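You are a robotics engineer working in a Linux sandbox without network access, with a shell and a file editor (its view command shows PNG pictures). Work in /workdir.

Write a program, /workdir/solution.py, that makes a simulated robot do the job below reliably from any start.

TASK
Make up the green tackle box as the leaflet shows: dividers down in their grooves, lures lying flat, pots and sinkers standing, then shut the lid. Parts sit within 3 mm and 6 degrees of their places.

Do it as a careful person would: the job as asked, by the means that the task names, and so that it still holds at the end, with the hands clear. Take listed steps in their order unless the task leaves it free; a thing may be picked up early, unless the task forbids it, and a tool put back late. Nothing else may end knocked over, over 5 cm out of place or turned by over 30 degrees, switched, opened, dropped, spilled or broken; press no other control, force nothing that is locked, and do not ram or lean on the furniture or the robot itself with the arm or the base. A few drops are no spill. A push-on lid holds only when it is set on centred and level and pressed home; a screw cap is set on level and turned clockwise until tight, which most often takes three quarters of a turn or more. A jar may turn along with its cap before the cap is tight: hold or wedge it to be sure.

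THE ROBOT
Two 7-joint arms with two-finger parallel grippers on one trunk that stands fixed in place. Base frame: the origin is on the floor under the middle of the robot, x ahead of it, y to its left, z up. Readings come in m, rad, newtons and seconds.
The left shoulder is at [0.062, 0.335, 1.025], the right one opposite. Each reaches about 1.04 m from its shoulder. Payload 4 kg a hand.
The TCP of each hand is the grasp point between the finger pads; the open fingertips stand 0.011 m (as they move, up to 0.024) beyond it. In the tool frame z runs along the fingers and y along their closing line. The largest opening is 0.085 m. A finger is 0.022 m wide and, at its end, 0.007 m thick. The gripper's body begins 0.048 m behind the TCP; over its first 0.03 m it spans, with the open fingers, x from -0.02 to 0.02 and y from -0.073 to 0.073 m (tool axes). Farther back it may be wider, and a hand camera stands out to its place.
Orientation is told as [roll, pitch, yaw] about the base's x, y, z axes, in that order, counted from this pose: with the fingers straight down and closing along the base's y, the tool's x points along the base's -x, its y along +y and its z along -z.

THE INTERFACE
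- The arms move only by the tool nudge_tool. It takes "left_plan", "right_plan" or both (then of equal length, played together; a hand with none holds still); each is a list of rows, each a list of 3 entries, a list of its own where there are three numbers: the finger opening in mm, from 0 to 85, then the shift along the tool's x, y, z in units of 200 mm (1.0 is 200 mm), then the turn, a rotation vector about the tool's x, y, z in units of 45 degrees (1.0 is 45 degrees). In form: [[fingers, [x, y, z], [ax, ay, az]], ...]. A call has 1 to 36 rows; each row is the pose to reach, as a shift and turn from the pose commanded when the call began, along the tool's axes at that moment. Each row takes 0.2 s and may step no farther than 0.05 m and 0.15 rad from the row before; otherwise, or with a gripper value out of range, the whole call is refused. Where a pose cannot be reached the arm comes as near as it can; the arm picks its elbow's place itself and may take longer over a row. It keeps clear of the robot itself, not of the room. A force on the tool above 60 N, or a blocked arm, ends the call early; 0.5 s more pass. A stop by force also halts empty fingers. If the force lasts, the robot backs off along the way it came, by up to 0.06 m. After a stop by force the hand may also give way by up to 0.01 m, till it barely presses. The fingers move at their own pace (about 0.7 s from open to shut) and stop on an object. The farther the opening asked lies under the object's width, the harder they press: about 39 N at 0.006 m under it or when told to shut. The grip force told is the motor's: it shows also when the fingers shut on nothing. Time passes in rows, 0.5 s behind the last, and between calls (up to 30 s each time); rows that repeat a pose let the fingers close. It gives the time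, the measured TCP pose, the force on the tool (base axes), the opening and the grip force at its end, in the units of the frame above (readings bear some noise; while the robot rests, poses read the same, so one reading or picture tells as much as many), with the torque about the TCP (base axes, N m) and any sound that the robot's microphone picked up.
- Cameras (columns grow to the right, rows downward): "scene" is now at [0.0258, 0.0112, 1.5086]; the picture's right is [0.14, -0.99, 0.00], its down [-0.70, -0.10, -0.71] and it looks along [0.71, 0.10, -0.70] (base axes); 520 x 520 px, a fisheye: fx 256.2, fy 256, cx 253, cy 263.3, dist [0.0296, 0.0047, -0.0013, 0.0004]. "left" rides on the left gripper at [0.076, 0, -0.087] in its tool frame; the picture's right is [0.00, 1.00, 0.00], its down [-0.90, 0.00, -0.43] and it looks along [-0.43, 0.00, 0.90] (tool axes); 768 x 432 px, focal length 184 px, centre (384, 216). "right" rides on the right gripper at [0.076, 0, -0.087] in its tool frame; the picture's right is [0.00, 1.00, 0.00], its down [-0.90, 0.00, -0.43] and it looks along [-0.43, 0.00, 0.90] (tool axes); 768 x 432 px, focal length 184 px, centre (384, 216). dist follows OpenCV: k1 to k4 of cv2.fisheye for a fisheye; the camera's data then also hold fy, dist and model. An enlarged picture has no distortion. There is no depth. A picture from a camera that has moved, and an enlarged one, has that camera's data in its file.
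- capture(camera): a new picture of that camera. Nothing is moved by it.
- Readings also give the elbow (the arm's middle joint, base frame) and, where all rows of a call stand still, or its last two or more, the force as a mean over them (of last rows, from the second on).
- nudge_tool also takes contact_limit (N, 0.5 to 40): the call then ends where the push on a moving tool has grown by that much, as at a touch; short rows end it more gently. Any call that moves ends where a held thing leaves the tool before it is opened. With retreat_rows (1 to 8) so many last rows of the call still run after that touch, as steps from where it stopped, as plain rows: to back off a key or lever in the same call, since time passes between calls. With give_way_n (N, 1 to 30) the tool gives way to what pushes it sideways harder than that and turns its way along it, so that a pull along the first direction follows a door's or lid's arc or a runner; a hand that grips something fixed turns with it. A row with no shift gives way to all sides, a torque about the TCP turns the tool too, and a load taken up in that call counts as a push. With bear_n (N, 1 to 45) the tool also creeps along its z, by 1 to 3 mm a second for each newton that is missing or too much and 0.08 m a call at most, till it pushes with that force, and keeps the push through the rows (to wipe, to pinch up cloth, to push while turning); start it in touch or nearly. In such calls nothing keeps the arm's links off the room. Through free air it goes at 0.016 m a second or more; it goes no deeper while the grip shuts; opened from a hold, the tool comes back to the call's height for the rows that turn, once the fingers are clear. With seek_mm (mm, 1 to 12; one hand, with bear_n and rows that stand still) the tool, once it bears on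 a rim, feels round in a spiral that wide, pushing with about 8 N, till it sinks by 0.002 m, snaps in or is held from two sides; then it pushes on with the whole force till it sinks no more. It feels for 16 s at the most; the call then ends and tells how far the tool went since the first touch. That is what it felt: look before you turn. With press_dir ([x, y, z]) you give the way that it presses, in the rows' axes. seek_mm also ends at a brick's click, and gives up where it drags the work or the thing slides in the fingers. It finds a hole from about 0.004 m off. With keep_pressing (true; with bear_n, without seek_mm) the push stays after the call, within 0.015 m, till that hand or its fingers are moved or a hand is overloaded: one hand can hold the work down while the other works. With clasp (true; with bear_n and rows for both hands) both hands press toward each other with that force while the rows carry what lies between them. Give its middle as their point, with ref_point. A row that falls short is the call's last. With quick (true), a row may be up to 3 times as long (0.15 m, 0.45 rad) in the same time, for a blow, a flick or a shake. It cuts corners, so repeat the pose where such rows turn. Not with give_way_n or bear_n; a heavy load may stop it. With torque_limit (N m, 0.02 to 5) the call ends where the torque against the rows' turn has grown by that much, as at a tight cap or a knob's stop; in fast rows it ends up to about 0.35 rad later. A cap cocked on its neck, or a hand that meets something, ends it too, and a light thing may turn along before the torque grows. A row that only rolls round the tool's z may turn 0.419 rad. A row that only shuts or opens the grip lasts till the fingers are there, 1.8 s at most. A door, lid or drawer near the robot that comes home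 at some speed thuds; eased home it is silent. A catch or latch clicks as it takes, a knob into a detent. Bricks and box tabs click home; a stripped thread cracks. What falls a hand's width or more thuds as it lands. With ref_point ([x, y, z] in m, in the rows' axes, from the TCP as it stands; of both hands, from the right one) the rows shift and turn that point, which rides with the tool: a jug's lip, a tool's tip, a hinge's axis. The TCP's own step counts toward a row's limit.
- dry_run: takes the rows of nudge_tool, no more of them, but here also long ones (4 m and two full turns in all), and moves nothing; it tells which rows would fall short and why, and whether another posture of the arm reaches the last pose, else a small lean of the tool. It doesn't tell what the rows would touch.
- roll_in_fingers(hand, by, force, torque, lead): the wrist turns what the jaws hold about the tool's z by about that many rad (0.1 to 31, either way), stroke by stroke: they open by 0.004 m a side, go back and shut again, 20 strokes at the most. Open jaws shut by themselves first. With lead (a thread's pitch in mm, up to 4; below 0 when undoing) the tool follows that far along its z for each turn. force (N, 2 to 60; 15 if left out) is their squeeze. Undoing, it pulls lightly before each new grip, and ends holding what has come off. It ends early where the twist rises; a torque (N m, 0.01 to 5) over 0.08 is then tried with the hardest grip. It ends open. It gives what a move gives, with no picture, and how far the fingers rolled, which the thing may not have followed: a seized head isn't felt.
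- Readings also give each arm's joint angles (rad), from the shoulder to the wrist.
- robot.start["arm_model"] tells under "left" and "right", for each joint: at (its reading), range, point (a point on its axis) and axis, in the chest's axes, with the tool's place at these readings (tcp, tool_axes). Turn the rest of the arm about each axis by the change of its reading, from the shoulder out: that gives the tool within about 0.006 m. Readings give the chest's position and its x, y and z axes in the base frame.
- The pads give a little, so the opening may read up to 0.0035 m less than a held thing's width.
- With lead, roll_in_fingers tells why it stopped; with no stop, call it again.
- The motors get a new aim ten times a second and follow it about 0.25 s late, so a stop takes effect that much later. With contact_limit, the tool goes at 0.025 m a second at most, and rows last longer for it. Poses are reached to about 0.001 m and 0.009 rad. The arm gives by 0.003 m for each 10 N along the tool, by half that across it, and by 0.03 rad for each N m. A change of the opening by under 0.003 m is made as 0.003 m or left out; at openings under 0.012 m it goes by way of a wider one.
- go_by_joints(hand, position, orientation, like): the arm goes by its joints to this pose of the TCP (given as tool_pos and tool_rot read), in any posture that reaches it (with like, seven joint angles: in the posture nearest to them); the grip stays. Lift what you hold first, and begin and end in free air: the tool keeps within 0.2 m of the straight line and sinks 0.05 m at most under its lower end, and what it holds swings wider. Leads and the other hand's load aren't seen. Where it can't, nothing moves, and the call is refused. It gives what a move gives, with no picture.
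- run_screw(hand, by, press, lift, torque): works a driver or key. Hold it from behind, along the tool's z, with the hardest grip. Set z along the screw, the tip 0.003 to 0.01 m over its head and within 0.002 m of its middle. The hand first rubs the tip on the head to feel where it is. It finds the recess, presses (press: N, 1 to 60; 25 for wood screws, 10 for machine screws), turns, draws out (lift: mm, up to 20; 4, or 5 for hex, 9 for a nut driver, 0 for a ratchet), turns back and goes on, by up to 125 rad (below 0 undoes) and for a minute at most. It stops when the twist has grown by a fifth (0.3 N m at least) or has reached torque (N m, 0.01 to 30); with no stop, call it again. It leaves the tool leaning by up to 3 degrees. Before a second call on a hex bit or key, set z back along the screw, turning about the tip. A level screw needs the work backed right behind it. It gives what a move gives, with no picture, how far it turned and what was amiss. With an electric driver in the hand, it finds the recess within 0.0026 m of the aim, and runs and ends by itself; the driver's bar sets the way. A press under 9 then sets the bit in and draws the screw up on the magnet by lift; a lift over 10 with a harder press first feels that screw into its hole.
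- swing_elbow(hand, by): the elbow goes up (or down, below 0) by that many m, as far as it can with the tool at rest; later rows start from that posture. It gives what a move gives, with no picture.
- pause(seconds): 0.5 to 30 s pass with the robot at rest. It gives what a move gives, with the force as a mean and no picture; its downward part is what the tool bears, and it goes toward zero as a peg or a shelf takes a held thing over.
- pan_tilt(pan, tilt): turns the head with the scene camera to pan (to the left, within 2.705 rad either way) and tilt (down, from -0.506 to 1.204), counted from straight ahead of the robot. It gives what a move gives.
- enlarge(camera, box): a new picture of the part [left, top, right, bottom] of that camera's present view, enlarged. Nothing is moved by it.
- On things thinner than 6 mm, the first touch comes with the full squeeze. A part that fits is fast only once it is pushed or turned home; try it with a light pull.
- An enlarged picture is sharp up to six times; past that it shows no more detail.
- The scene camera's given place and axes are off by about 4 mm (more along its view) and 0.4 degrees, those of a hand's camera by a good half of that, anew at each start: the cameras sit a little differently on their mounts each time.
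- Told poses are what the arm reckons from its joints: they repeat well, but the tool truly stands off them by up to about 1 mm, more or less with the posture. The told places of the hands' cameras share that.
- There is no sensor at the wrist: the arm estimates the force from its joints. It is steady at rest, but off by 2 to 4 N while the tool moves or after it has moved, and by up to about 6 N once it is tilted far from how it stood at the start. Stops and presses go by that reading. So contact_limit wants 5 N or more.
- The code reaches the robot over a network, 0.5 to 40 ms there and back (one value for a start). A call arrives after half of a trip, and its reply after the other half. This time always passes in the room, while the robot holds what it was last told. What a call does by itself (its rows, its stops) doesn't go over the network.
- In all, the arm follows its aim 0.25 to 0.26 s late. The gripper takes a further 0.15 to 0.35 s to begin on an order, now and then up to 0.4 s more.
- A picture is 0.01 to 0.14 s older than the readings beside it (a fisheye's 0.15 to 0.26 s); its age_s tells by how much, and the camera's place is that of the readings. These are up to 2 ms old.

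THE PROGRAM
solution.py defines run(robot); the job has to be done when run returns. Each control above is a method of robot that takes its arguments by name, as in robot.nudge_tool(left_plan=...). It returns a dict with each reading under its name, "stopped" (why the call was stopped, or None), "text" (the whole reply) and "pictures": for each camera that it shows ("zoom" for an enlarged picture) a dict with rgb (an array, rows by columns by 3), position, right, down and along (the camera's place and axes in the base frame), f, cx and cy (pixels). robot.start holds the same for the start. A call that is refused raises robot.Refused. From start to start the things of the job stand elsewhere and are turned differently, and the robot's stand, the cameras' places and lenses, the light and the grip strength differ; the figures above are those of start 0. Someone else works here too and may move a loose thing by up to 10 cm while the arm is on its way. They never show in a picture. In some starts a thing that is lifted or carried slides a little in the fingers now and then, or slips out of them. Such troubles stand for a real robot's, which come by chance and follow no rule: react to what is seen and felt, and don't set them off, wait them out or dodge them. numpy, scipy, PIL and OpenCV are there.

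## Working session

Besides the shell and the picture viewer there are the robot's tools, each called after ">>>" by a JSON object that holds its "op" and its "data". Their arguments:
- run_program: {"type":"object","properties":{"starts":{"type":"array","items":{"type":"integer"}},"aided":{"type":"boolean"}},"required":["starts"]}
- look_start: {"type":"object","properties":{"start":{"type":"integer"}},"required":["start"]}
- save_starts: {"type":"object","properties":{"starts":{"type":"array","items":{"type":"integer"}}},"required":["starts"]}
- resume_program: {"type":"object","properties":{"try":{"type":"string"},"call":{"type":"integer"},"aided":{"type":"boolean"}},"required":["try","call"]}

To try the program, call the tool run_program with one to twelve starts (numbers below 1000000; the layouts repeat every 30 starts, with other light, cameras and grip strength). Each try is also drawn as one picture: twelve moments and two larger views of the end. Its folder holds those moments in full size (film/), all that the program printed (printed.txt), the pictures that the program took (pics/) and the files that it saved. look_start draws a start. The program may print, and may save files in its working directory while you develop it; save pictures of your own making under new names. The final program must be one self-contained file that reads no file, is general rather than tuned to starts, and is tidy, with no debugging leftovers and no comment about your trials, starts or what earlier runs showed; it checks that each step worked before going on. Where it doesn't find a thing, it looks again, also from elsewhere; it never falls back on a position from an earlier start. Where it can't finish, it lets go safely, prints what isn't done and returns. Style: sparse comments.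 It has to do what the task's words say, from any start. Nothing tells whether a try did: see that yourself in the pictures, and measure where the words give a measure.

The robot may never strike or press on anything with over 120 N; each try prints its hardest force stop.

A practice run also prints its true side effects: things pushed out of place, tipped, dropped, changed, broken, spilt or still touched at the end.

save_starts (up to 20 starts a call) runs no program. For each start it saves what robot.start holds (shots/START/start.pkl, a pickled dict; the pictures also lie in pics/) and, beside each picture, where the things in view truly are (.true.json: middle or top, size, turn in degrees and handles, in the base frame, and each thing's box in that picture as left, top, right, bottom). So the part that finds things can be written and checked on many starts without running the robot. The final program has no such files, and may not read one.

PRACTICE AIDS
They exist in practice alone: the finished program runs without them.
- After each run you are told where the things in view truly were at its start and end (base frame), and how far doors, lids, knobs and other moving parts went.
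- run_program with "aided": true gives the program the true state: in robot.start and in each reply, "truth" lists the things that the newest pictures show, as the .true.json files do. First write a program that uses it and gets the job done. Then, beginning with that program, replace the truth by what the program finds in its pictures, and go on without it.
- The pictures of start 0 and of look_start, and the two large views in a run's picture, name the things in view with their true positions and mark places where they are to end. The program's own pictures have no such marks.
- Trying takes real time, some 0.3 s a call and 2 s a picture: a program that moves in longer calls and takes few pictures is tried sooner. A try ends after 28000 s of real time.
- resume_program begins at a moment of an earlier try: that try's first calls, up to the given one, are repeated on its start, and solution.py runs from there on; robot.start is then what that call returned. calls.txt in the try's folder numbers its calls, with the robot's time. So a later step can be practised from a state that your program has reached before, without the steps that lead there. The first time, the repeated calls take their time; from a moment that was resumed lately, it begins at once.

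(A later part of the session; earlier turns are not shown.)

```bash
cd /workdir && sed -n 290,308p src/f_job.py; sed -n 1,300p src/e_plan.py
```

```text
        if not asked + 0.5 + hold.squeeze / 8 < rig.grip(hand, asked) < hold.width + 4:
            rig.grip(hand, stance.opening)
            raise Trouble("the fingers didn't get the hold they were after")
        hold.price -= 1.5

    def take(self, thing, stance):
        """Lifts a thing, unless the close look calls for another plan."""
        thing.T = stance.T
        self.enter(stance)
        if self.world.racked(thing):
            self.see_rack()
        views = [self.see(thing, (8 if thing.sure or self.world.racked(thing) else 22) * MM, 15 * DEG)]
        if not self.planner.fits(thing, stance):
            return self.count("look", thing.kind, 12)
        self.rig.approach(self.hand, shifted(thing.T @ stance.hold.tool, 0.35 * stance.lift))
        views.append(self.see(thing, 3 * MM, 3 * DEG))
        if thing.kind.form == "lure" and thing.kind not in self.faces:
            self.faces[thing.kind] = [speckles(thing, view, self.world.screens(thing)) for view in views]
        thing.sure = False


# ---------------------------------------------------------------- planning

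LID_OPENING = 24


class World:
    """What stands where. Packed parts are kept by their place in the leaflet, in the box's frame."""

    def __init__(self):
        self.front = self.wall = self.box = self.lid = self.rack = None
        self.cards, self.loose, self.packed = [], [], {}

    def floors(self):
        table = block((self.front / MM, self.back() / MM), (-1200, self.wall / MM), (TABLE / MM - 40, TABLE / MM))
        return np.vstack([table, placed(self.box, BOX_BODY[0])])

    def back(self):
        return max([self.front + 0.63] + [card[0, 3] + 0.17 for card in self.cards])

    def room(self):
        wall, back = self.wall / MM, self.back() / MM
        return np.vstack([block((-500, 1500), (wall, wall + 300), (0, 2500), 8),
                          block((back, back + 300), (-1500, 1500), (0, 2500), 12),
                          block((-150, 147), (-600, 600), (0, 900), 8), block((-60, 70), (-60, 60), (0, 1600), 20)]
                         + [placed(card, CARD_BODY) for card in self.cards])

    def part(self, slot):
        return Thing(LEAFLET[slot][0], self.box @ self.packed[slot], sure=True)

    def things(self, without=None):
        return [thing for thing in self.loose + [self.part(slot) for slot in self.packed]
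                if without is None or thing.kind is not without.kind or apart(thing.T, without.T)[0] > MM]

    def rack_body(self):
        return RACK_BODY[:0] if self.rack is None else placed(self.rack, RACK_BODY)

    def parts(self, without=None):
        return np.vstack([placed(self.box, BOX_BODY[1:]), self.rack_body()]
                         + [placed(thing.T, thing.kind.body) for thing in self.things(without)])

    def obstacles(self, without=None):
        return np.vstack([self.room(), self.parts(without), placed(lid_pose(self.box, self.lid), LID_BODY)])

    def blocks(self):
        return np.vstack([self.floors(), self.obstacles()])

    def screens(self, without=None):
        """The blocks that can't be seen through."""
        return np.vstack([self.parts(without), placed(lid_pose(self.box, self.lid), LID_OPAQUE)])

    def off_box(self, place):
        """How far outside the box's outline a place lies."""
        return (np.abs(apply(inverse(self.box), place))[..., :2] - [0.123, 0.0605]).max(-1)

    def veiled(self, place):
        """Whether a place lies under the open lid."""
        x, y, _ = apply(inverse(self.box), place)
        return abs(x) < 0.14 and 0.06 < y < 0.15

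    def over_rack(self, place):
        return self.rack is not None and (np.abs(apply(inverse(self.rack), place)[:2]) < [0.1, 0.02]).all()

    def racked(self, thing):
        return thing.kind is DIVIDER and thing.upright and self.over_rack(thing.place)

    def floor_under(self, place):
        return self.seat(0)[2, 3] if self.off_box(place) < 0 else TABLE + 6 * MM * self.over_rack(place)

    def move_rack(self, T):
        """Where the rack isn't known any more, nor are the dividers in it."""
        for thing in list(filter(self.racked, self.loose)):
            if T is None:
                self.loose.remove(thing)
            else:
                thing.T = T @ inverse(self.rack) @ thing.T
        self.rack = T

    def move_box(self, T):
        for thing in self.loose:
            if self.off_box(thing.place) < 0:
                thing.T = T @ inverse(self.box) @ thing.T
        self.box = T

    def seat(self, slot):
        _, row, number = LEAFLET[slot]
        return self.box @ pose(np.array([groove(number), row * ROW, FLOOR]) * MM)

    def missing(self):
        return Counter(kind for kind, _, _ in LEAFLET) - Counter(thing.kind for thing in self.things())

    def due(self):
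        return [slot for slot in range(len(LEAFLET)) if slot not in self.packed]

    def strays(self):
        return [thing for thing in self.loose if self.off_box(thing.place) < 3 * MM]

    def seating(self, thing):
        """The nearest free slot for a thing, and the pose in that seat which is most like its own."""
        slot = min((slot for slot in self.due() if LEAFLET[slot][0] is thing.kind),
                   key=lambda slot: apart(self.seat(slot), thing.T)[0])
        if thing.kind.round and thing.upright:
            return slot, pose(self.seat(slot)[:3, 3], thing.T[:3, :3])
        return slot, min(spun(self.seat(slot), 180), key=lambda T: apart(T, thing.T)[1])

    def to_open(self, thing):
        """The way from a thing in the box to the middle line of its row, clear of what stands across that."""
        x, y, _ = apply(inverse(self.box), thing.place)
        spot, along = apply(self.box, [x, np.sign(y) * ROW * MM, 12 * MM]), self.box[:3, 0]
        ahead, back = 0.1 * depths(spot, 0.1 * np.array([along, -along]), self.parts(thing))
        wanted = min(0.048, (ahead + back) / 2)
        return (spot - thing.place) * [1, 1, 0] + along * (max(0, wanted - back) - max(0, wanted - ahead))

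    def pack(self, thing, slot):
        """A divider's groove tells its place better than a picture does."""
        self.loose.remove(thing)
        self.packed[slot] = inverse(self.box) @ (self.seat(slot) if thing.kind is DIVIDER else thing.T)

    def unpack(self, slot):
        self.loose.append(self.part(slot))
        del self.packed[slot]
        return self.loose[-1]

    def releases(self, slot):
        """The poses in which a part may be let go at its seat."""
        return spun(self.seat(slot), 5 if LEAFLET[slot][0].form == "pot" else 180)


class Hold:
    """A way to hold a part: a point of it lies at pad (across, up from the tip); all in mm.

    The fingers are asked for squeeze less than the width. In the box they let go at drop over the seat.
    """

    def __init__(self, point, rot, width, pad=(0, 0), price=0.0, squeeze=5.5, drop=0.0):
        self.width, self.price, self.squeeze, self.drop = width, price, squeeze, drop * MM
        self.tool = pose((np.array(point) - rot @ [pad[0], 0, tip_depth(width) - pad[1]]) * MM, rot)


def pitched(pitch, heading=0, roll=0):
    return turn(Z * heading * DEG) @ turn(X * roll * DEG) @ turn(Y * pitch * DEG) @ DOWN


PITCHES = (0, 12, -12, 25, -25, 40, -40)


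def corner(pitch):
    """The place on a pitched pad's end that is to meet a part: the lower, the more it is pitched."""
    return -11 * np.clip(pitch / 45, -1, 1), 0


@functools.cache
def packing_holds(kind):
    """The holds that leave the fingers room at the part's seat."""
    if kind is DIVIDER:
        beside_sinker = [Hold((0, y, z), pitched(pitch, 90), 2.5, corner(pitch), 4)
                         for y, z in ((11, 19.5), (15, 22)) for pitch in (45, -45)]
        return beside_sinker + [Hold((0, 0, 29.5), pitched(pitch, 90), 2.5, (0, bite - abs(pitch) / 15), price)
                                for pitch in PITCHES for bite, price in ((13, 0), (6, 3))]
    if kind is SINKER:
        return [Hold((0, 0, z), pitched(45, 0, roll), 16.3, corner(45), price + abs(roll) / 2, drop=19.8 - z)
                for z, price in ((5, 0), (7, 2)) for roll in (0, 2, -2)]
    if kind.round:
        return [Hold((0, 0, z - abs(pitch) / 30), pitched(pitch), 28, corner(pitch), price)
                for pitch in PITCHES for z, price in ((19, 0), (22.5, 4))]
    return [Hold((12 * (kind is not CRANK), 0, 4.5), pitched(pitch, heading), kind.width, corner(pitch))
            for pitch in PITCHES for heading in (0, 180)]


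@functools.cache
def all_holds(kind):
    """Every sound pinch on a part, from all sides and with any part of the pads."""
    across, ends, faces = np.eye(3), turn(X * 90 * DEG), turn(Z * 90 * DEG)
    if kind is DIVIDER:
        pinches = [((0, y, z), faces, 2.5, abs(y) / 30) for y in (0, -18, 18) for z in (8, 21.5)]
        pinches += [((0, 0, z), across, 55, 0.5) for z in (5.5, 14.75, 24)]
        pinches += [((0, y, 14.75), ends, 29.5, 0.5 + abs(y) / 30) for y in (0, -15, 15)]
    elif kind is SINKER:
        pinches = [((0, 0, 7), across, 16, 0), ((0, 0, 13), across, 14.5, 1), ((0, 0, 11), ends, 22, 2)]
    elif kind.round:
        pinches = [((0, 0, z), across, 27.5, price) for z, price in ((13, 0), (22, 0.3), (24, 2), (4, 1.5))]
        pinches += [((x, 0, 13), ends, 26, 0.5 - x / 5) for x in (0, -9)]
    else:
        pinches = [((x, 0, kind.height / 2 / MM), turn(Z * yaw * DEG) @ turn(X * roll * DEG), kind.width,
                    abs(yaw) / 12 + abs(roll) / 10 + abs(x - 10) / 10)
                   for x in (10, 0) for yaw in (0, 25, -25) for roll in (0, 15, -15)]
    pads = [((0, 9), 0), ((0, 5), 0.2), ((0, 2), 0.8)] + [
        ((side * x, up), price) for x, up, price in ((7, 4, 0.6), (3.5, 1.5, 1), (9.5, 1.5, 1.5)) for side in (1, -1)]
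    return [Hold(point, frame @ turn(Y * angle * DEG) @ DOWN @ turn(Z * flip), width, pad, price + extra,
                 1.7 if kind is SINKER and width < 16 else 5.5)  # a hard squeeze pushes a taper out of the fingers
            for point, frame, width, price in pinches for angle in range(0, 360, 15) for flip in (0, np.pi)
            for pad, extra in pads[:2 if width < 3 else None]]


def sliding_holds(kind):
    """Pinches that needn't bear a part's weight: at its top, or on a lure anywhere along it or at its ends."""
    if kind is SINKER:
        return [Hold((0, 0, z), pitched(pitch), width, corner(pitch), price, squeeze)
                for pitch in PITCHES for z, width, price, squeeze in ((5, 16.3, 0, 5.5), (13, 14.2, 2, 1.7))]
    if kind.round:
        return [Hold((0, 0, z), pitched(pitch), 28, corner(pitch), price) for pitch in PITCHES for z, price in ((22, 0), (23.8, 2))]
    points = skin(kind, 600)[0] / MM
    pinches = [(x, 0, 2 * points[np.abs(points[:, 0] - x) < 11, 1].max(), abs(x - 8) / 12)
               for x in np.arange(points[:, 0].min() + 4, points[:, 0].max(), 4)] + [(0, 90, np.ptp(points[:, 0]) - 1, 4)]
    return [Hold((x, 0, 5.5), pitched(pitch, heading + half), width, corner(pitch), price)
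            for x, heading, width, price in pinches for pitch in (0, 20, -20) for half in (0, 180)]


def fingertips(point, headings):
    """Shut fingers, set down on a point; the first heading is the best."""
    return [Hold(point, pitched(pitch, heading), 0, (-11 * np.sign(pitch), 0), 2.0 * (heading != headings[0]))
            for pitch in PITCHES for heading in headings]


def wall_holds():
    return [Hold((groove(number), -57.5, RIM), pitched(pitch, heading), 7, (0, 7))
            for number in (1.5, 3.5, 4.5, 6.5, 8.5) for pitch in (0, 25, -25) for heading in (0, 180)]


def lid_path(box, opened, along, flip, pitch, lean):
    """Tool poses that straddle the lid's edge: the far finger tips it over, the near one lets it down."""
    path = []
    for angle in [*np.linspace(opened / DEG + 4, 84, 9), *np.linspace(68, 15 - 0.36 * lean, 13)]:
        leaning = turn(X * np.interp(angle, [20, 70], [lean, 0]) * DEG)
        rot = leaning @ turn(Y * pitch * DEG) @ turn(Z * flip * DEG) @ DOWN
        edge = apply(lid_pose(pose(), angle * DEG), np.array([along, 1 - LID_LENGTH, 1]) * MM)
        aside = leaning @ Y * (-10.5 if angle > 75 else 10.5)
        path.append(pose(edge + (aside - rot[:, 2] * (tip_depth(LID_OPENING) - np.interp(angle, [10, 60], [7, 12]))) * MM, rot))
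    return box @ np.array(path)


# How a hand meets a part at pose T: with that opening, from the posture q, which lies at lift above it.
Stance = namedtuple("Stance", "price hand hold T opening lift q")
Move = namedtuple("Move", "price thing pick put")


def cheapest(options):
    return min(filter(None, options), key=lambda option: option.price, default=None)


def lean_price(tools):
    lean = np.arccos(np.clip(-tools[..., 2, 2], -1, 1)) / DEG
    return np.where(lean < 62, (lean / 42) ** 2, np.inf)


class Planner:
    SWIVELS = np.array([0, 0.35, -0.35, 0.7, -0.7, 1.1, -1.1])

    def __init__(self, rig, world):
        self.rig, self.world = rig, world
        self.shunned = {hand: [] for hand in HANDS}

    def supposing(self, **changes):
        """A planner for a world that differs from this one."""
        other = copy.copy(self)
        other.world = copy.copy(self.world)
        vars(other.world).update(changes)
        return other

    def other_arm(self, hand, parked=False):
        other = HANDS[hand == "left"]
        T, links = self.rig.chains[other].links(PARKED if parked else self.rig.joints(other))
        return np.vstack([links[0], placed(T[0], block((-70, 70), (-70, 70), (-240, 25), 25))])

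    def postures(self, hand, paths, fixed):
        """For each path of tool poses, the price and the first posture of the arm's best way along it."""
        chain, count = self.rig.chains[hand], len(self.SWIVELS)
        swivel, q, first = np.tile(self.SWIVELS, len(paths)), None, None
        price, fixed = 0.4 * np.abs(swivel), np.vstack([fixed, self.world.floors(), self.other_arm(hand, parked=True)])
        for T in np.repeat(paths, count, axis=0).transpose(1, 0, 2, 3):
            before = q
            q, sound = chain.solve(T, swivel, q)
            first = q if first is None else first
            gap = clearance(chain.links(q)[1], fixed)
            sound &= (gap > 0) & (np.abs(q[:, 6]) < 2.85) & (np.abs(q[:, 5]) > 0.25) & (q[:, 3] > 0.3)
            if before is not None:
                sound &= np.abs(q - before).max(1) < 1
            for posture in self.shunned[hand]:
                sound &= np.abs(q - posture).max(1) > 0.25
            strain = 6 * np.maximum(0, 0.75 - q[:, 3]) + 2 * np.maximum(0, 0.6 - np.abs(q[:, 5])) + 0.05 * q[:, 6] ** 2
            price += np.where(sound, strain + 60 * (0.03 - gap), np.inf) / paths.shape[1]
        best = price.reshape(-1, count).argmin(1) + count * np.arange(len(paths))
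        return price[best], first[best]

    def stances(self, hold, poses, margins, fixed, body=None, slanted=False):
        """Each hand's best stance at one of the poses, the fingers open by one of the margins (mm)."""
        poses = poses[np.isfinite(lean_price(poses @ hold.tool))]
        shut = placed(poses @ hold.tool, gripper(hold.width))
        room = clearance(shut, self.world.floors()) if len(poses) else np.zeros(0)
        if (room > -MM).any():
            poses, room = (a[(room > -MM) & (clearance(shut, fixed) > 0.2 * MM)] for a in (poses, room))
        if not (room > -MM).any():
            return {}
        tools = poses @ hold.tool
        lifts, price = np.tile(0.07 * Z, (len(poses), 1)), lean_price(tools) + np.maximum(0, 1 - room / MM)
        if slanted:
            lifts, price = np.vstack([lifts, -0.11 * tools[:, :3, 2]]), np.append(price, price + 1)
            poses, tools = np.tile(poses, (2, 1, 1)), np.tile(tools, (2, 1, 1))
        paths = np.repeat(tools[:, None], 6, axis=1)
```

```bash
cd /workdir && sed -n 300,562p src/e_plan.py; cat exp/dev.py
```

```text
        paths = np.repeat(tools[:, None], 6, axis=1)
        paths[..., :3, 3] += lifts[:, None] * np.array([1, 0.7, 0.45, 0.25, 0.1, 0])[:, None]
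        gaps = np.array([clearance(placed(paths, gripper(min(85, hold.width + margin))).reshape(len(paths), -1, 16), fixed)
                         for margin in margins])
        tight = np.where(gaps > 0.2 * MM, 3 / (1 + np.abs(gaps) / MM) - 20 * gaps + 0.7 * np.arange(len(margins))[:, None], np.inf)
        price += tight.min(0)
        openings = np.minimum(85, hold.width + np.array(margins)[tight.argmin(0)])
        for opening in set(openings):
            price[(openings == opening) & (clearance(placed(paths[:, 0], gripper(opening)), fixed) < 3 * MM)] = np.inf
        if body is not None:
            load = placed(paths[:, :3] @ inverse(hold.tool), body).reshape(len(paths), -1, 16)
            price[clearance(load, fixed) < -1.5 * MM] = np.inf
        free, found = np.flatnonzero(np.isfinite(price)), {}
        for hand in HANDS if len(free) else ():
            strain, q = self.postures(hand, paths[free][:, [0, -1]], fixed)
            best = (strain + price[free]).argmin()
            k = free[best]
            if np.isfinite(strain[best]):
                found[hand] = Stance(strain[best] + price[k], hand, hold, poses[k], openings[k], lifts[k], q[best])
        return found

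    def puts(self, kind, hold, targets, fixed):
        boxed = self.world.off_box(targets[0, :3, 3]) < 0
        margin = {"divider": 6.5, "sinker": 4}.get(kind.form, 2) if boxed else 9
        return self.stances(hold, pose(boxed * hold.drop * Z) @ targets, (margin,), fixed, kind.body)

    def move(self, thing, choices, holds):
        """The cheapest stances in which one hand takes a thing and puts it down, or None.

        Each choice is a stack of poses to put it in; a later one counts only if the earlier ones fail.
        """
        kind, fixed, picks = thing.kind, self.world.obstacles(thing), {}
        poses = spun(thing.T, 15 if kind.round else 180 if kind is DIVIDER else 360)
        first = np.array([hold.price + lean_price(poses @ hold.tool).min() for hold in holds])
        for targets in choices:
            bounds = first + [lean_price(targets @ hold.tool).min() for hold in holds]
            best, least = None, np.inf
            for k in np.argsort(bounds, kind="stable"):
                if bounds[k] >= least - (1.5 if len(holds) > 100 else 0):
                    break
                if k not in picks:
                    picks[k] = self.stances(holds[k], poses, (17, 9, 4), fixed, kind.body, slanted=True)
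                puts = self.puts(kind, holds[k], targets, fixed) if picks[k] else {}
                for hand in (hand for hand in puts if hand in picks[k]):
                    price = holds[k].price + picks[k][hand].price + puts[hand].price
                    if price < least:
                        best, least = Move(price, thing, picks[k][hand], puts[hand]), price
            if best:
                return best

    def fits(self, thing, stance):
        """Whether the fingers still have room where the thing has turned out to be."""
        path = np.array([shifted(thing.T @ stance.hold.tool, share * stance.lift) for share in (0, 0.15, 0.35)])
        return clearance(placed(path, gripper(stance.opening)), self.world.obstacles(thing)).min() > 0

    def pack(self, thing, slot):
        return self.move(thing, [self.world.releases(slot)], packing_holds(thing.kind)) if thing.fit else None

    def relay(self, thing):
        """A move that stands a thing in the open, or at least lays it there; or None."""
        return self.move(thing, self.rests(thing), packing_holds(thing.kind) + all_holds(thing.kind))

    def overturn(self, lure):
        """A move that stands a lure on its head, leaning so far that it falls onto its other side; or None."""
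        leans = [turn(Y * angle * DEG) for angle in (120, 114, 106)]
        leans = [pose(-Z * (lure.kind.cloud @ rot[2]).min(), rot) for rot in leans]
        return self.move(lure, [spots @ lean for lean in leans for spots in self.clearings(lure)[:2]], all_holds(lure.kind))

    def ahead(self, slot, loose=()):
        """A planner for the time when a slot's turn has come."""
        seats = [inverse(self.world.box) @ self.world.seat(before) for before in range(slot)]
        return self.supposing(loose=list(loose), packed=dict(enumerate(seats)))

    def gets(self, thing):
        """Whether a thing can be picked up when its turn has come, even if the lid hangs a little lower."""
        slot = self.world.seating(thing)[0]
        then = self.ahead(slot, [thing]).supposing(lid=self.world.lid + 6 * DEG)
        return bool(then.pack(thing, slot) or not self.world.racked(thing) and then.relay(thing))

    def reaches(self, slot):
        kind, fixed = LEAFLET[slot][0], self.world.obstacles()
        return any(self.puts(kind, hold, self.world.releases(slot), fixed) for hold in packing_holds(kind))

    def reaches_all(self):
        """Whether the box can be filled and shut where it stands."""
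        return all(self.ahead(slot).reaches(slot) for slot in range(len(LEAFLET))) and bool(self.lid_way())

    def shove(self, thing, seat):
        """A stance from which the fingers pinch a thing and slide it to a seat, or None."""
        fixed, found = self.world.obstacles(thing), []
        spins = spun(pose(), 15 if thing.kind.round else 360)
        for hold, margin in itertools.product(sliding_holds(thing.kind), (7, 3.5)):
            free = clearance(placed(seat @ spins @ hold.tool, gripper(min(85, hold.width + margin))), fixed) > 0.2 * MM
            for stance in self.stances(hold, thing.T @ spins[free], (margin,), fixed).values() if free.any() else ():
                found.append(stance._replace(price=stance.price + hold.price - margin / 3))
        return cheapest(found)

    def clearings(self, thing):
        """Clear places on the table, the handiest first, each in all headings."""
        spots = grid(np.arange(self.world.front + 0.09, 0.66, 0.03), np.arange(-0.4, 0.37, 0.04), [TABLE + 0.02])
        gap = clearance(rods(spots, spots + 0.15 * Z, 0)[:, None], self.world.obstacles(thing), 0.11)
        price = np.linalg.norm(spots[:, :2] - [0.47, 0], axis=1) - 5 * gap + 0.5 * np.linalg.norm(spots - thing.place, axis=1)
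        kept = []
        for k in np.argsort(price):
            if gap[k] > 0.045 and all(np.linalg.norm(spots[k] - spot) > 0.1 for spot in kept):
                kept.append(spots[k])
        return [spun(flat_pose(*spot[:2]), 30) for spot in kept[:4]]

    def rests(self, thing):
        """Stacks of poses in which to put a thing on the table: standing, or else lying so that it can be stood up next."""
        kind, clearings = thing.kind, self.clearings(thing)
        standing = [np.vstack([spots, spots @ kind.flip]) if thing.flipped else spots for spots in clearings]
        lying = [spots @ kind.fallen for spots in clearings if kind.fallen is not None]
        then = self.supposing(loose=[other for other in self.world.loose if other is not thing])
        yield from standing
        for poses in lying[:2]:
            if handy := [T for T in poses if then.move(Thing(kind, T), standing[:1], all_holds(kind))]:
                yield np.array(handy)
        yield from lying

    def touch(self, T, holds, margin, without=None):
        """The best stance at something that isn't to be lifted, or None."""
        fixed = self.world.obstacles(without)
        return cheapest(stance._replace(price=stance.price + hold.price) for hold in holds
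                        for stance in self.stances(hold, T[None], (margin,), fixed).values())

    def stroke(self, thing, by):
        """A stance of the shut fingertips on top of a thing and their way, which draws or rolls it along; or None."""
        points = apply(thing.T, skin(thing.kind)[0])
        top = np.append(thing.place[:2], points[np.linalg.norm((points - thing.place)[:, :2], axis=1) < 9 * MM, 2].max())
        axis = thing.T[:3, 2 if thing.kind.round else 0]
        rolls = unit(np.cross(axis, Z)) * (thing.kind is not DIVIDER and abs(axis[2]) < 0.7)
        way = by + rolls * (np.clip(2 * by @ rolls, -0.018, 0.018) - by @ rolls)
        way *= min(1, 0.028 / np.linalg.norm(way))
        ahead = unit(by) @ self.world.box[:3, :3]
        holds = [Hold(point, pitched(pitch, heading), 0, (-11 * np.sign(pitch), 0), point @ ahead / 16 + abs(pitch) / 12 + offset)
                 for heading in range(0, 360, 90) for pitch in (0, 20, -20) for x, y in grid((0, 4, -4, 8, -8), (0, 4, -4))
                 for point, offset in [(turn(Z * heading * DEG) @ (x, y, 0), np.hypot(x, y) / 8)] if not (pitch and x)]
        T, fixed = pose(top, self.world.box[:3, :3]), self.world.obstacles(thing)
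        for share in (1, 0.6, 0.3):
            tools = np.array([shifted(T @ hold.tool, share * way - MM * Z) for hold in holds])
            free = clearance(placed(tools, gripper(0)), fixed) > 0.2 * MM
            stance = self.touch(T, itertools.compress(holds, free), 0, thing)
            if stance:
                return stance, share * way

    def ways_out(self, thing):
        """Short ways on the table that lead a thing away from what stands next to it; the best first."""
        ways, fixed = spun(pose(), 30)[:, :3, 0] * 0.024, self.world.obstacles(thing)
        paths = np.array([[shifted(thing.T, share * way) for share in (0, 0.3, 1)] for way in ways])
        now, on_way, then = clearance(placed(paths, thing.kind.body).reshape(3 * len(ways), -1, 16), fixed, 0.05).reshape(-1, 3).T
        good = (on_way > now - MM) & (then > now + 6 * MM) & (paths[:, 2, 0, 3] > self.world.front + 0.05)
        return [ways[k] for k in np.argsort(-then)[:4] if good[k]]

    def box_places(self, toward, most):
        """Free places to draw the box to: the near ones first, and of those the most in the given direction."""
        world = self.world
        others = np.vstack([world.room(), world.rack_body()] + [
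            placed(thing.T, thing.kind.body) for thing in world.loose if world.off_box(thing.place) > 0])
        body = np.vstack([BOX_OUTSIDE, placed(lid_pose(pose(), world.lid), LID_BODY)])
        now = clearance(placed(world.box[None], body), others)[0]
        for distance in np.arange(0.044, most, 0.033):
            for way in sorted(spun(pose(), 30)[:, :3, 0], key=lambda way: -way @ toward):
                path = np.array([shifted(world.box, way * distance * share) for share in np.linspace(0.2, 1, 5)])
                on_table = apply(path[-1], corners((-123, 123), (-61, 61), 0))[:, 0].min() > world.front
                if way @ toward > 0 and on_table and clearance(placed(path, body), others).min() > min(now, 4 * MM):
                    yield path[-1]

    def lid_way(self):
        """The hand, its first posture and the style of the best way to shut the lid; or None."""
        world, found = self.world, []
        styles = list(itertools.product((-60, 60), (0, 180), (0, 20, -20), (25, 0)))
        paths = np.array([lid_path(world.box, world.lid, *style)[[0, 0, 8, 14, 21]] for style in styles])
        paths[:, 0, 2, 3] += 0.05
        price = np.array([(pitch / 20) ** 2 + (lean == 0) for _, _, pitch, lean in styles])
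        price[clearance(placed(paths, gripper(LID_OPENING)).reshape(len(paths), -1, 16), world.room()) < 0] = np.inf
        for hand in HANDS:
            strain, q = self.postures(hand, paths, world.room())
            found += zip(strain + price, [hand] * len(q), q, styles)
        least, *way = min(found, key=lambda f: f[0])
        return way if np.isfinite(least) else None

    def lookout(self, place, distance):
        """A hand, and postures in which its camera sees a place from all round, if there are any."""
        fixed, found = self.world.blocks(), []
        lid = placed(lid_pose(self.world.box, self.world.lid), LID_BODY)
        ways = [pitched(0)] + [pitched(lean, heading) for lean in (17, 34, 50) for heading in range(0, 360, 30)]
        tools = np.array([spun(pose(place - rot[:, 2] * (distance + more), rot), 30) for more in (0, 0.04, 0.09) for rot in ways])
        blind = [np.mean([hidden(eye, place[None], lid) for eye in (ring @ self.rig.mounts["left"])[::2, :3, 3]]) for ring in tools]
        gap = clearance(placed(tools, gripper(85)).reshape(len(tools), -1, 16), fixed)
        price = 3 * lean_price(tools[:, 0]) + 6 * np.array(blind) + 25 * np.linalg.norm(tools[:, 0, :3, 3] - place, axis=1)
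        free = np.flatnonzero(gap > 0.012)
        for hand, roll in itertools.product(HANDS, (0, 6)) if len(free) else ():
            strain, q = self.postures(hand, tools[free][:, [roll]], fixed)
            best = (strain + price[free]).argmin()
            found.append((strain[best] + price[free[best]], hand, q[best]))
        price, hand, q = min(found, key=lambda f: f[0], default=(np.inf, None, None))
        return (hand, [np.append(q[:6], roll) for roll in (-2.3, -0.77, 0.77, 2.3)]) if np.isfinite(price) else (None, [])

    def may_grip(self, hand, opening):
        """Whether the fingers have room to go to an opening where they are."""
        sweep = np.vstack([gripper(width) for width in np.linspace(self.rig.width(hand), opening, 5)[1:]])
        return clearance(placed(self.rig.tool(hand)[None], sweep), self.world.blocks())[0] > 2 * MM

    def low_ways(self, hand, start, goal):
        """Paths of postures, first those on which a load would do least harm if it fell: low, clear of box and edge."""
        chain, world, random = self.rig.chains[hand], self.world, np.random.default_rng(0)
        shares = np.array([0, 0.2, 0.5, 0.8, 1])[:, None]
        bends = random.normal(size=(400, 2, 3)) * [0.13, 0.13, 0.07] * np.linspace(0, 1, 400)[:, None, None] ** 0.5
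        bends[..., 2] = np.abs(bends[..., 2])
        bends = np.array([(0, 0), (1, 0), (0.75, 0.75), (0, 1), (0, 0)]) @ bends
        line = np.tile(start + shares * (goal - start), (len(bends), 1))
        T = chain.forward(line)[0]
        places = T[0, :3, 3] + shares * (T[-1] - T[0])[:3, 3] + bends
        T[:, :3, 3] = places.reshape(-1, 3)
        q, sound = chain.solve(T, line[:, 2], line)
        sound &= np.abs(q - line).max(1) < 1.2
        track = np.linspace(places[:, :-1], places[:, 1:], 4)
        risk = 1 + 20 * bends[:, 1:, 2] + np.mean(2 * (world.off_box(track) < 0.01) + 3 * (track[..., 0] < world.front + 0.08), 0)
        order = np.argsort((risk * np.linalg.norm(np.diff(places, axis=1), axis=2)).sum(1))
        return [[start, *q[5 * k + 1:5 * k + 4], goal] for k in order if sound[5 * k:5 * k + 5].all()]

    def route(self, hand, goal, load):
        """Postures that lead to the goal without touching anything. A load, in the tool's frame, goes in short, gentle legs."""
        chain, start = self.rig.chains[hand], self.rig.joints(hand)
        fixed = np.vstack([self.world.blocks(), self.other_arm(hand)])
        body = np.vstack([gripper(self.rig.width(hand)), *load])

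        def gap(a, b):
            T, links = chain.links(np.linspace(a, b, 2 + int(np.abs(a - b)[:6].max() / 0.03 + abs(a - b)[6] / 0.15)))
            return clearance(np.concatenate([links, placed(T, body)], 1), fixed).min()

        def detours(q):
            T = chain.forward(q)[0][0]
            backed, sound = chain.solve(shifted(T, -0.09 * T[:3, 2])[None], q[2], q[None])
            return [q, *backed[sound], *(q + np.outer([0.15, 0.35], [0, -1, 0, 0, 0, 0, 0])),
                    np.concatenate([q[:1] - 0.5 * q[2], PARKED[1:6], q[6:]])]

        def legs(path):
            return [(a, b) for a, b in itertools.pairwise(path) if a is not b]

        def stops(a, b):
            return np.linspace(a, b, 2 + bool(load) * int(apart(*chain.forward([a, b])[0])[0] / 0.09))[1:]

        paths = self.low_ways(hand, start, goal) if load else []
        paths += sorted(([start, a, b, goal] for a in detours(start) for b in detours(goal)),
                        key=lambda path: sum(np.abs(b - a).max() + 0.5 for a, b in legs(path)))
        paths += [[start, via, goal] for via in goal + np.random.default_rng(0).normal(0, 0.25, (80, 7)) * (np.arange(7) < 4)]
        first, last, best = gap(start, start), gap(goal, goal), (-np.inf, None)
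        for path in map(legs, paths):
            spare = np.inf
            for a, b in path[::-1]:
                have, room = gap(a, b), min(first if a is start else 1, max(last, MM) if b is goal else 1)
                spare = min(spare, have - min(room, 0.025) + 3 * MM) if have >= min(room - MM, 4 * MM) else -np.inf
                if spare <= best[0]:
                    break
            else:
                best = spare, path
            if best[0] >= 0:
                break
        if best[1] is None:
            raise Blocked("no free way for the arm")
        return [q for leg in best[1] for q in stops(*leg)]


import pickle, inspect, traceback, time
LOG = []
class Spy:
    """dev only: keeps pictures with readings and truth"""
    def __init__(s, robot):
        s.r = robot; s.start = robot.start; s.Refused = robot.Refused; s.last = robot.start; s.tag = ''; s.truth = robot.start.get('truth'); s.n = 0
        if not all(h in s.start['pictures'] for h in HANDS):
            s.start = dict(s.start, pictures={h: robot.capture(camera=h)['pictures'][h] for h in HANDS})
    def __getattr__(s, name):
        def call(**kw):
            r = getattr(s.r, name)(**kw); s.n += 1
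            if r.get('truth'): s.truth = r['truth']
            if name in ('enlarge', 'capture'):
                p = dict(list(r['pictures'].values())[0]); p['rgb'] = cv2.imencode('.png', p['rgb'])[1] if 'look_round' in str([f.function for f in inspect.stack(0)[:4]]) else cv2.imencode('.jpg', p['rgb'],[1,95])[1]
                f = sys._getframe(1); chain = []
                while f and len(chain) < 4: chain.append(f.f_code.co_name); f = f.f_back
                LOG.append(dict(pic=p, cam=kw['camera'], tag=s.tag, by=chain[1:], n=s.n, read={k: v for k, v in s.last.items() if k not in ('pictures', 'text', 'truth', 'arm_model')}, truth=r.get('truth')))
            else:
                s.last = r
                extra = [l for l in r['text'].split('\n') if not l.startswith(('stops so far','t:', 'left', 'right', 'chest', 'head', 'truth'))]
                if extra: print('   [%d %.0fs] %s' % (s.n, r['t'], ' | '.join(extra).replace('the force on the tool changed by as much as was asked','touch').split('; the commanded')[0][:140]))
            return r
        return call
    def save(s): pickle.dump(LOG, open('log.pkl', 'wb'))
    def things(s, name): return [t for t in s.truth if name in t['name']]
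import sys

_fit=fit
def fit(T, sights, moves, blockers=()):
    r=_fit(T, sights, moves, blockers)
    if LOG and LOG[-1].get('cam','scene')!='scene' and len(sights)==1:
        LOG[-1].setdefault('fits',[]).append(dict(T0=T,T=r[0],q=r[1],camera=sights[0][0].camera,blockers=[np.float32(b) for b in blockers],shape=[k.name for k in KINDS if k.shape is sights[0][1]] or sights[0][1]))
    return r

_print=print; _out=open('log.txt','w')
def print(*a): _print(*a,file=_out,flush=True)


def report(robot, job):
    robot.capture(camera='scene'); tr=robot.truth
    if not tr or job.world.box is None: return
    t=[t for t in tr if t['name'].endswith('tackle box')][0]
    B=job.world.box.copy(); B[:3,3]=[*t['centre'][:2],TABLE]
    out=[]
    for u in tr:
        p=apply(inverse(B),u['centre'])/MM
        if not any(k.name in u['name'] for k in KINDS) or 'holder' in u['name']: continue
        e=min([(p[:2]-[groove(n),r*ROW] for k,r,n in LEAFLET if k.name in u['name'])][0],key=np.linalg.norm)
        out.append(f"{u['name'].split()[1][:5]} {e[0]:.0f},{e[1]:.0f},z{p[2]:.0f},t{u['tilt']}"+(f",y{(u['yaw']-t['yaw']+90)%180-90:.0f}" if 'lure' in u['name'] else ''))
    print('END',' | '.join(out))

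def brief(a,job):
    w=job.world
    if isinstance(a,Thing): return f"{a.kind.name}@{np.round(a.place,3)}"+(f" box{np.round(apply(inverse(w.box),a.place)/MM)}" if w.off_box(a.place)<0.03 else '')+('' if a.upright else f' tilt{np.arccos(np.clip(a.T[2,2],-1,1))/DEG:.0f}')
    if isinstance(a,Stance): return f"{a.hand} p{a.price:.1f} w{a.hold.width} o{a.opening} lean{np.arccos(-(a.T@a.hold.tool)[2,2].clip(-1,1))/DEG:.0f}"
    if isinstance(a,np.ndarray) and a.size<4: return str(np.round(a,3))
    if isinstance(a,(int,str)): return str(a)
    return ''
def trace(cls,name,after=None):
    f=getattr(cls,name)
    def g(self,*a,**k):
        spy=self.rig.robot
        if not after: print(f"[{spy.n} {spy.last['t']:.0f}s] {name}",*[brief(x,self) for x in a])
        if name in('take','flatten'): spy.tag=a[0].kind.name
        r=f(self,*a,**k)
        if after: after(self,r,*a)
        return r
    setattr(cls,name,g)
for n in 'fetch turn_over survey confirm search inspect take put set_down coax shove prepare flatten draw_box lower_lid latch make_room clear check withdraw'.split(): trace(Job,n)
def truth_of(job,kind,place):
    c=[t for t in job.rig.robot.truth or [] if kind.name in t['name'] and 'holder' not in t['name']]
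    return min(c,key=lambda t:np.linalg.norm(place-t['centre']),default=None)
def a_see(job,r,thing,*a):
    t=truth_of(job,thing.kind,thing.place)
    print(f"      see q{thing.quality:.2f}",*([np.round((thing.place-t['centre'])[:2]/MM,1),f"t{t['tilt']}"] if t else []))
trace(Job,'see',a_see)
trace(Job,'see_roll',lambda job,r,*a:print(f'      roll {r/DEG:.1f}'))
_grip=Rig.grip
def grip(self,hand,opening):
    r=_grip(self,hand,opening)
    if sys._getframe(1).f_code.co_name=='pinch' and self.now[hand+'_grip_force']>0: print(f"      pinch {opening:.1f}->{r:.1f} {self.now[hand+'_grip_force']:.0f}N",np.round(self.now[hand+'_force']))
    return r
Rig.grip=grip
def a_book(job,r,thing,*a):
    w=job.world; s=min([s for s in range(15) if LEAFLET[s][0] is thing.kind],key=lambda s:apart(w.seat(s),thing.T)[0]); D=inverse(w.seat(s))@thing.T
    if w.off_box(thing.place)<0: print('      book',s,np.round(D[:3,3]/MM,1),round(np.arcsin(D[1,0])/DEG,1)*(not thing.kind.round),f'q{thing.quality:.2f}','LOOSE' if thing in w.loose else '')
trace(Job,'book',a_book)
def a_survey(job,r):
    w=job.world
    if not any('world0' in e for e in LOG): LOG.append(dict(world0=dict(front=w.front,wall=w.wall,box=w.box,lid=w.lid,rack=w.rack,cards=w.cards,loose=[(t.kind.name,t.T) for t in w.loose])))
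trace(Job,'survey',a_survey)
trace(Job,'take_stock',lambda job,r,*a:print('      stock',r,'missing',[k.name for k in job.world.missing().elements()],'lid',job.world.lid and round(job.world.lid/DEG),' '.join(f'{t.kind.name[:3]}{t.quality:.2f}' for t in job.world.loose if t.kind is not DIVIDER)))
_look_round=Job.look_round
def look_round(self,place,region,*a):
    v=_look_round(self,place,region,*a); w=self.world
    LOG.append(dict(round=[(x.camera,x.blockers) for x in v],place=place,truth=self.rig.robot.truth,tag='round',world=dict(front=w.front,wall=w.wall,box=w.box,lid=w.lid,rack=w.rack,cards=w.cards,packed=dict(w.packed),loose=[(t.kind.name,t.T,t.sure) for t in w.loose])))
    return v
Job.look_round=look_round
_locate=locate
def locate(kind,views,place,reach,world):
    t=time.time(); F=_locate(kind,views,place,reach,world)
    for r in F[:1]:
        u=truth_of(JOBS[-1],kind,r.place)
        print('      locate',kind.name,np.round(apply(inverse(world.box),r.place)/MM),f't{r.tilt/DEG:.0f} q{r.quality:.2f}',*(['err',np.round((r.place-u['centre'])/MM),f"t{u['tilt']}"] if u else []),f'{time.time()-t:.1f}s')
    if not F: print('      locate',kind.name,'-')
    return F
JOBS=[]
_init=Job.__init__
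def init(self,robot): _init(self,robot); JOBS.append(self)
Job.__init__=init
_step=Job.step
def step(self):
    if self.rig.robot.last['t']>TMAX: raise Stuck('dev time limit')
    return _step(self)
Job.step=step; TMAX=2400
_cal=Rig.calibrate
def cal(self,h):
    r=_cal(self,h); print('cal',h,round(r[0],2),(r[1][:3,3]/MM).round(1)); return r
Rig.calibrate=cal
_run=run
def run(robot):
    robot=Spy(robot)
    try:
        main(robot); report(robot,JOBS[-1])
    except Exception:
        print(traceback.format_exc())
    robot.save()
main=_run
_likeness=likeness
def likeness(a,b):
    r=_likeness(a,b); _out.write(f' like{r:.2f}'); return r
_approach=Rig.approach
def approach(self,hand,T,stride=0.02):
    try: return _approach(self,hand,T,stride)
    except Trouble:
        B=JOBS[-1].world.box; now=self.tool(hand)
        print('      blocked in',sys._getframe(1).f_code.co_name,'short',np.round((now-T)[:3,3]@B[:3,:3]/MM,1),'force',np.round(np.array(self.now[hand+'_force'])@B[:3,:3]),'tip',np.round(apply(inverse(B)@now,Z*tip_depth(self.width(hand))*MM)/MM,1),'w',round(self.width(hand),1)); raise
Rig.approach=approach
```

```bash
cd /workdir && cat lg.sh; ls runs | tail -14; tail -c 7000 runs/048_start132/log.txt | cut -c1-170
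```

```text
# brief log: lg.sh RUN [from] : drops routine lines
grep -vE "^      (see q0\.[6-9]|roll -?[0-4]\.|stock True missing \[\])|^cal |touch$" runs/$1/log.txt | awk '/^      book/ && !/LOOSE/ {next} {print}' | sed -E 's/@\[[^]]*\]//; s/ +/ /g; s/ p[0-9.]+ w[0-9.]+ o[0-9.]+//' | cut -c1-${W:-170}
046_start129
047_start129
048_start132
048_start133
048_start134
048_start135
048_start136
048_start137
048_start138
048_start139
048_start140
048_start141
048_start142
048_start143
s] survey
      stock True missing [] lid 125 sin0.37
[571 790s] confirm sinker@[ 0.695 -0.056  0.747] tilt101
      locate sinker [-165.   79.    7.] t101 q0.54 err [ 1. -2.  0.] t101 2.4s
[581 812s] take sinker@[ 0.703 -0.051  0.747] tilt101 left p2.4 w14.5 o23.5 lean41
      see q0.58 [1.2 0.1] t101
      see q0.53 [1.3 0.5] t101
      pinch 12.8->13.2 2N [-1.  2. -2.]
      pinch 23.5->24.0 0N [-1.  2. -3.]
Looking again: the fingers didn't get the hold they were after
[593 831s] survey
      stock True missing [] lid 125 sin0.42
[600 835s] confirm sinker@[ 0.696 -0.057  0.747] tilt101
      locate sinker [-164.   79.    7.] t101 q0.43 err [-1. -1.  0.] t101 2.8s
[611 859s] take sinker@[ 0.702 -0.051  0.747] tilt101 right p3.9 w14.5 o31.5 lean24
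      see q0.57 [-0.1 -1.3] t101
[616 888s] take sinker@[ 0.703 -0.051  0.747] tilt101 left p2.3 w14.5 o23.5 lean41
      see q0.56 [ 0.9 -0.3] t101
      see q0.51 [0.9 0.4] t101
      pinch 12.8->10.8 6N [-1.  3.  0.]
Looking again: the fingers didn't get the hold they were after
[630 915s] survey
      stock True missing [] lid 125 sin0.34
[637 919s] confirm sinker@[ 0.696 -0.059  0.747] tilt101
      locate sinker [-165.   82.    7.] t101 q0.45 err [ 1. -1.  0.] t101 3.3s
[648 945s] take sinker@[ 0.704 -0.054  0.747] tilt101 right p2.6 w14.5 o23.5 lean4
      see q0.54 [ 0.4 -1.4] t101
[653 970s] take sinker@[ 0.703 -0.054  0.747] tilt101 left p2.3 w14.5 o31.5 lean41
      see q0.57 [1.8 0.3] t101
      see q0.54 [1.7 0.8] t101
      pinch 12.8->13.6 1N [-1.  1. -1.]
[665 995s] put left p3.2 w14.5 o23.5 lean60
Looking again: no free way for the arm
[666 996s] survey
      stock True missing [] lid 125 sin0.37
[673 1000s] inspect
      book 0 [ 0.2 -0.2 -0. ] -0.0 q0.91 
      book 1 [ 0.5  0.4 -0.1] 0.0 q0.92 
      book 2 [ 0.4 -0.2 -0.3] 0.4 q0.90 
      book 3 [-0.4  0.2  0. ] 0.1 q0.90 
      book 4 [-0.3  0.1  0.1] -0.0 q0.90 
      book 5 [ 0.2 -0.5 -0.1] -0.2 q0.90 
      book 6 [ 1.1 -0.3  0. ] -0.3 q0.81 
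      book 7 [ 0.8  0.2 -0. ] -0.7 q0.88 
      book 8 [-1.2  3.1  0. ] 0.0 q0.76 LOOSE
      book 9 [ 0.7  0.4 -0. ] -0.0 q0.79 
      book 10 [ 0.5 -0.3  0. ] 0.0 q0.84 
      book 11 [ 0.7 -0.7 -0. ] 0.0 q0.84 
      book 12 [ 0.8  1.1 -0. ] -0.0 q0.83 
      book 13 [ 0.3 -0.1 -0. ] -0.0 q0.85 
[682 1023s] confirm sinker@[ 0.694 -0.057  0.747] tilt101
      locate sinker [-165.   83.    8.] t101 q0.55 err [ 1. -2.  0.] t101 2.1s
[693 1044s] clear green minnow@[ 0.614 -0.003  0.751] box[-73.  33.  12.]
[693 1044s] flatten green minnow@[ 0.614 -0.003  0.751] box[-73.  33.  12.]
      see q0.72 [1.  0.5] t25
      see q0.53 [1.3 1.1] t25
      roll -28.0
   [702 1070s] stopped in row 5 (right hand): touch
      see q0.70 [1.2 0.2] t2
      roll -0.6
      see q0.53 [2.1 1.5] t25
      roll -28.0
   [712 1079s] stopped in row 5 (right hand): touch
      see q0.68 [1.5 0.1] t2
      roll -4.5
      see q0.68 [1. 0.] t3
      roll 1.8
      see q0.69 [1. 0.] t3
      roll 1.6
      see q0.48 [2.2 1. ] t25
      roll -28.0
   [728 1091s] stopped in row 5 (right hand): touch
      see q0.67 [1.7 0.2] t3
      roll -2.4
      see q0.66 [1.6 0.3] t3
      roll -2.1
      see q0.57 [1.7 0.2] t11
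      roll -16.0
   [738 1099s] stopped in row 5 (right hand): touch
      see q0.71 [1.7 0.2] t3
      roll 2.4
      see q0.69 [1.8 0.1] t1
      roll -4.0
      see q0.69 [1.9 0.8] t2
      roll 1.0
      see q0.69 [ 1.6 -0. ] t3
      roll 2.3
      book 8 [-0.   0.1  0. ] -3.4 q0.69 
[750 1108s] fetch sinker@[ 0.705 -0.055  0.747] tilt101
[750 1108s] take sinker@[ 0.705 -0.055  0.747] tilt101 left p5.5 w14.5 o23.5 lean56
      see q0.62 [ 0.6 -1.6] t101
      see q0.62 [ 0.3 -1.2] t101
      pinch 12.8->14.8 17N [-0.  2. -4.]
[764 1136s] put left p1.6 w14.5 o23.5 lean45
Looking again: no free way for the arm
[765 1137s] survey
      stock True missing [] lid 125 sin0.33
[779 1147s] set_down
[779 1147s] put left p0.7 w14.5 o23.5 lean45
   [780 1152s] heard: thud | stopped (left hand): the held thing left the tool
Looking again: stopped (left hand): the held thing left the tool; the commanded pose is now the measured one
[781 1152s] survey
      stock True missing [] lid 125 sin0.48
[788 1154s] confirm sinker@[ 0.75  -0.055  0.747] tilt101
      locate sinker [-217.   76.    8.] t101 q0.51 err [ 0. -1.  0.] t101 2.6s
[798 1177s] fetch sinker@[ 0.757 -0.048  0.747] tilt101
[798 1177s] take sinker@[ 0.757 -0.048  0.747] tilt101 right p0.9 w16 o33 lean15
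      see q0.53 [-0.4 -1.6] t101
      see q0.52 [-0.2 -1.8] t101
      pinch 10.5->16.0 22N [-2. -2.  3.]
[813 1209s] put right p-0.5 w16 o25 lean4
   [823 1224s] stopped in row 3 (right hand): touch
      see q0.56 [-1.1  1.9] t101
[827 1227s] fetch sinker@[ 0.569 -0.24   0.747] tilt101
[827 1227s] take sinker@[ 0.569 -0.24   0.747] tilt101 right p1.4 w14.5 o31.5 lean41
      see q0.56 [-1.7  2.4] t101
      see q0.53 [-2.4  3. ] t101
      pinch 12.8->16.0 20N [2. 0. 1.]
[843 1247s] put right p3.2 w14.5 o23.5 lean60
   [849 1263s] stopped in row 3 (right hand): touch
      see q0.66 [0.5 0.5] t0
[853 1266s] take sinker@[ 0.569 -0.242  0.751] right p0.6 w16.3 o33.3 lean45
      see q0.66 [0.7 0.4] t0
      see q0.61 [0.7 0.3] t0
      pinch 10.8->16.4 22N [ 0. -2. -1.]
[867 1288s] put right p3.4 w16.3 o20.3 lean45
   [875 1308s] stopped (right hand): the held thing left the tool
Looking again: stopped (right hand): the held thing left the tool; the commanded pose is now the measured one
[876 1309s] survey
      stock True missing [] lid 125 sin0.31
[883 1314s] inspect
      book 0 [ 0.2 -0.2 -0.2] -0.1 q0.91 
      book 1 [ 0.6  0.4 -0.2] -0.0 q0.92 
      book 2 [ 0.6 -0.2 -0.5] 0.3 q0.90 
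      book 3 [ 0.2  0.3 -0.1] -0.2 q0.88 
      book 4 [-0.4  0.1 -0.1] -0.0 q0.90 
      book 5 [ 0.2 -0.5 -0.2] -0.2 q0.90 
      book 6 [ 1.1 -0.3  0. ] -0.3 q0.82 
      book 7 [ 0.8  0.2 -0. ] -0.7 q0.88 
      book 9 [ 0.8  0.3 -0. ] -0.0 q0.80 
      book 10 [ 0.6 -0.3  0. ] 0.0 q0.84 
      book 11 [ 0.7 -0.8 -0. ] 0.0 q0.85 
      book 12 [ 0.8  1.1 -0. ] -0.0 q0.84 
      book 13 [ 0.4  0.  -0. ] -0.0 q0.85 
      book 8 [-0.   0.1  0. ] -3.4 q0.77 
[892 1335s] confirm sinker@[0.482 0.201 0.747] tilt101
      locate sinker -
[901 1353s] survey
      stock True missing [] lid 125 sin0.32
[908 1358s] confirm sinker@[ 0.819 -0.221  0.747] tilt101
      locate sinker -
[919 1381s] survey
      stock True missing [] lid 125 sin0.28
[926 1385s] confirm sinker@[0.863 0.522 0.747] tilt101
[926 1385s] fetch sinker@[0.863 0.522 0.747] tilt101
[926 1385s] make_room  [-0.548 -0.836 -0.014]
Stopped: the next step is out of reach. Not done: sinker, shutting the lid.
[926 1385s] withdraw
END divid 0,-1,z19,t0 | divid -1,-0,z19,t0 | divid 1,-0,z19,t0 | divid 1,-1,z19,t0 | divid 1,1,z19,t0 | divid 0,0,z19,t1 | minno 1,-1,z12,t3,y-3 | poppe 0,-0,z12,t3,y-1 |
```

```bash
cd /workdir && W=140 sh lg.sh 048_start132 | grep -v "^ book" | sed -n '28,100p'; tail -c 700 runs/048_start132/log.txt
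```

```text
[251 321s] put left lean0
[271 341s] take green minnow left p-0.5 w20 o37 lean0
 pinch 14.5->19.6 20N [ 0. -0. -1.]
[287 360s] put left lean0
[303 376s] take yellow shot pot left lean0
 pinch 22.5->28.0 20N [ 0. -1. -1.]
[313 389s] put left lean0
[331 405s] take blue swivel pot right p-0.5 w28 o45 lean0
 pinch 22.5->28.0 21N [-1. -0. 2.]
[342 424s] put right lean0
[363 447s] take red bead pot right lean40
 pinch 22.5->27.6 20N [1. 1. 1.]
[375 464s] put right lean40
[392 488s] take sinker right lean45
 pinch 10.8->16.0 23N [-0. -2. -2.]
[410 511s] put right lean45
[432 541s] take sinker right lean45
 pinch 10.8->16.4 22N [0. 0. 1.]
[446 571s] put right lean45
[466 602s] take sinker right lean45
 pinch 10.8->16.4 22N [0. 2. 0.]
 [477 632s] stopped in row 4 (right hand): the held thing left the tool
Looking again: stopped in row 4 (right hand): the held thing left the tool; the commanded pose is now the measured one
[478 633s] survey
[486 637s] confirm sinker
 locate sinker [-74. 140. 11.] t0 q0.73 err [ 1. 1. -2.] t0 3.2s
[496 661s] take sinker right lean45
 pinch 10.8->16.4 21N [0. 2. 1.]
[508 690s] put right lean45
 [514 704s] heard: thud | stopped (right hand): the held thing left the tool
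Looking again: stopped (right hand): the held thing left the tool; the commanded pose is now the measured one
[515 704s] survey
[522 708s] confirm sinker tilt101
 locate sinker [-164. 76. 7.] t101 q0.55 err [ 1. -2. 0.] t101 3.7s
[534 736s] take sinker tilt101 left lean41
 see q0.55 [ 1. -0.6] t101
 see q0.52 [ 1.1 -0.8] t101
 pinch 12.8->10.8 8N [-0. 2. 2.]
Looking again: the fingers didn't get the hold they were after
[546 756s] survey
[553 760s] confirm sinker tilt101
 locate sinker -
[563 783s] survey
[571 790s] confirm sinker tilt101
 locate sinker [-165. 79. 7.] t101 q0.54 err [ 1. -2. 0.] t101 2.4s
[581 812s] take sinker tilt101 left lean41
 see q0.58 [1.2 0.1] t101
 see q0.53 [1.3 0.5] t101
 pinch 12.8->13.2 2N [-1. 2. -2.]
 pinch 23.5->24.0 0N [-1. 2. -3.]
Looking again: the fingers didn't get the hold they were after
[593 831s] survey
[600 835s] confirm sinker tilt101
 locate sinker [-164. 79. 7.] t101 q0.43 err [-1. -1. 0.] t101 2.8s
[611 859s] take sinker tilt101 right lean24
 see q0.57 [-0.1 -1.3] t101
[616 888s] take sinker tilt101 left lean41
 see q0.56 [ 0.9 -0.3] t101
 see q0.51 [0.9 0.4] t101
 pinch 12.8->10.8 6N [-1. 3. 0.]
Looking again: the fingers didn't get the hold they were after
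[630 915s] survey
[637 919s] confirm sinker tilt101
 locate sinker [-165. 82. 7.] t101 q0.45 err [ 1. -1. 0.] t101 3.3s
[648 945s] take sinker tilt101 right lean4
 see q0.54 [ 0.4 -1.4] t101
[653 970s] take sinker tilt101 left lean41
 see q0.57 [1.8 0.3] t101
 see q0.54 [1.7 0.8] t101
 pinch 12.8->13.6 1N [-1. 1. -1.]
[665 995s] put left lean60
Looking again: no free way for the arm
[666 996s] survey
8 1358s] confirm sinker@[ 0.819 -0.221  0.747] tilt101
      locate sinker -
[919 1381s] survey
      stock True missing [] lid 125 sin0.28
[926 1385s] confirm sinker@[0.863 0.522 0.747] tilt101
[926 1385s] fetch sinker@[0.863 0.522 0.747] tilt101
[926 1385s] make_room  [-0.548 -0.836 -0.014]
Stopped: the next step is out of reach. Not done: sinker, shutting the lid.
[926 1385s] withdraw
END divid 0,-1,z19,t0 | divid -1,-0,z19,t0 | divid 1,-0,z19,t0 | divid 1,-1,z19,t0 | divid 1,1,z19,t0 | divid 0,0,z19,t1 | minno 1,-1,z12,t3,y-3 | poppe 0,-0,z12,t3,y-1 | crank 0,0,z12,t3,y0 | shot 1,-0,z17,t0 | swive 1,-1,z17,t0 | bead 1,-1,z17,t0 | sinke -0,0,z17,t0 | sinke 4,20,z35,t56 | sinke 1,1,z17,t0
```

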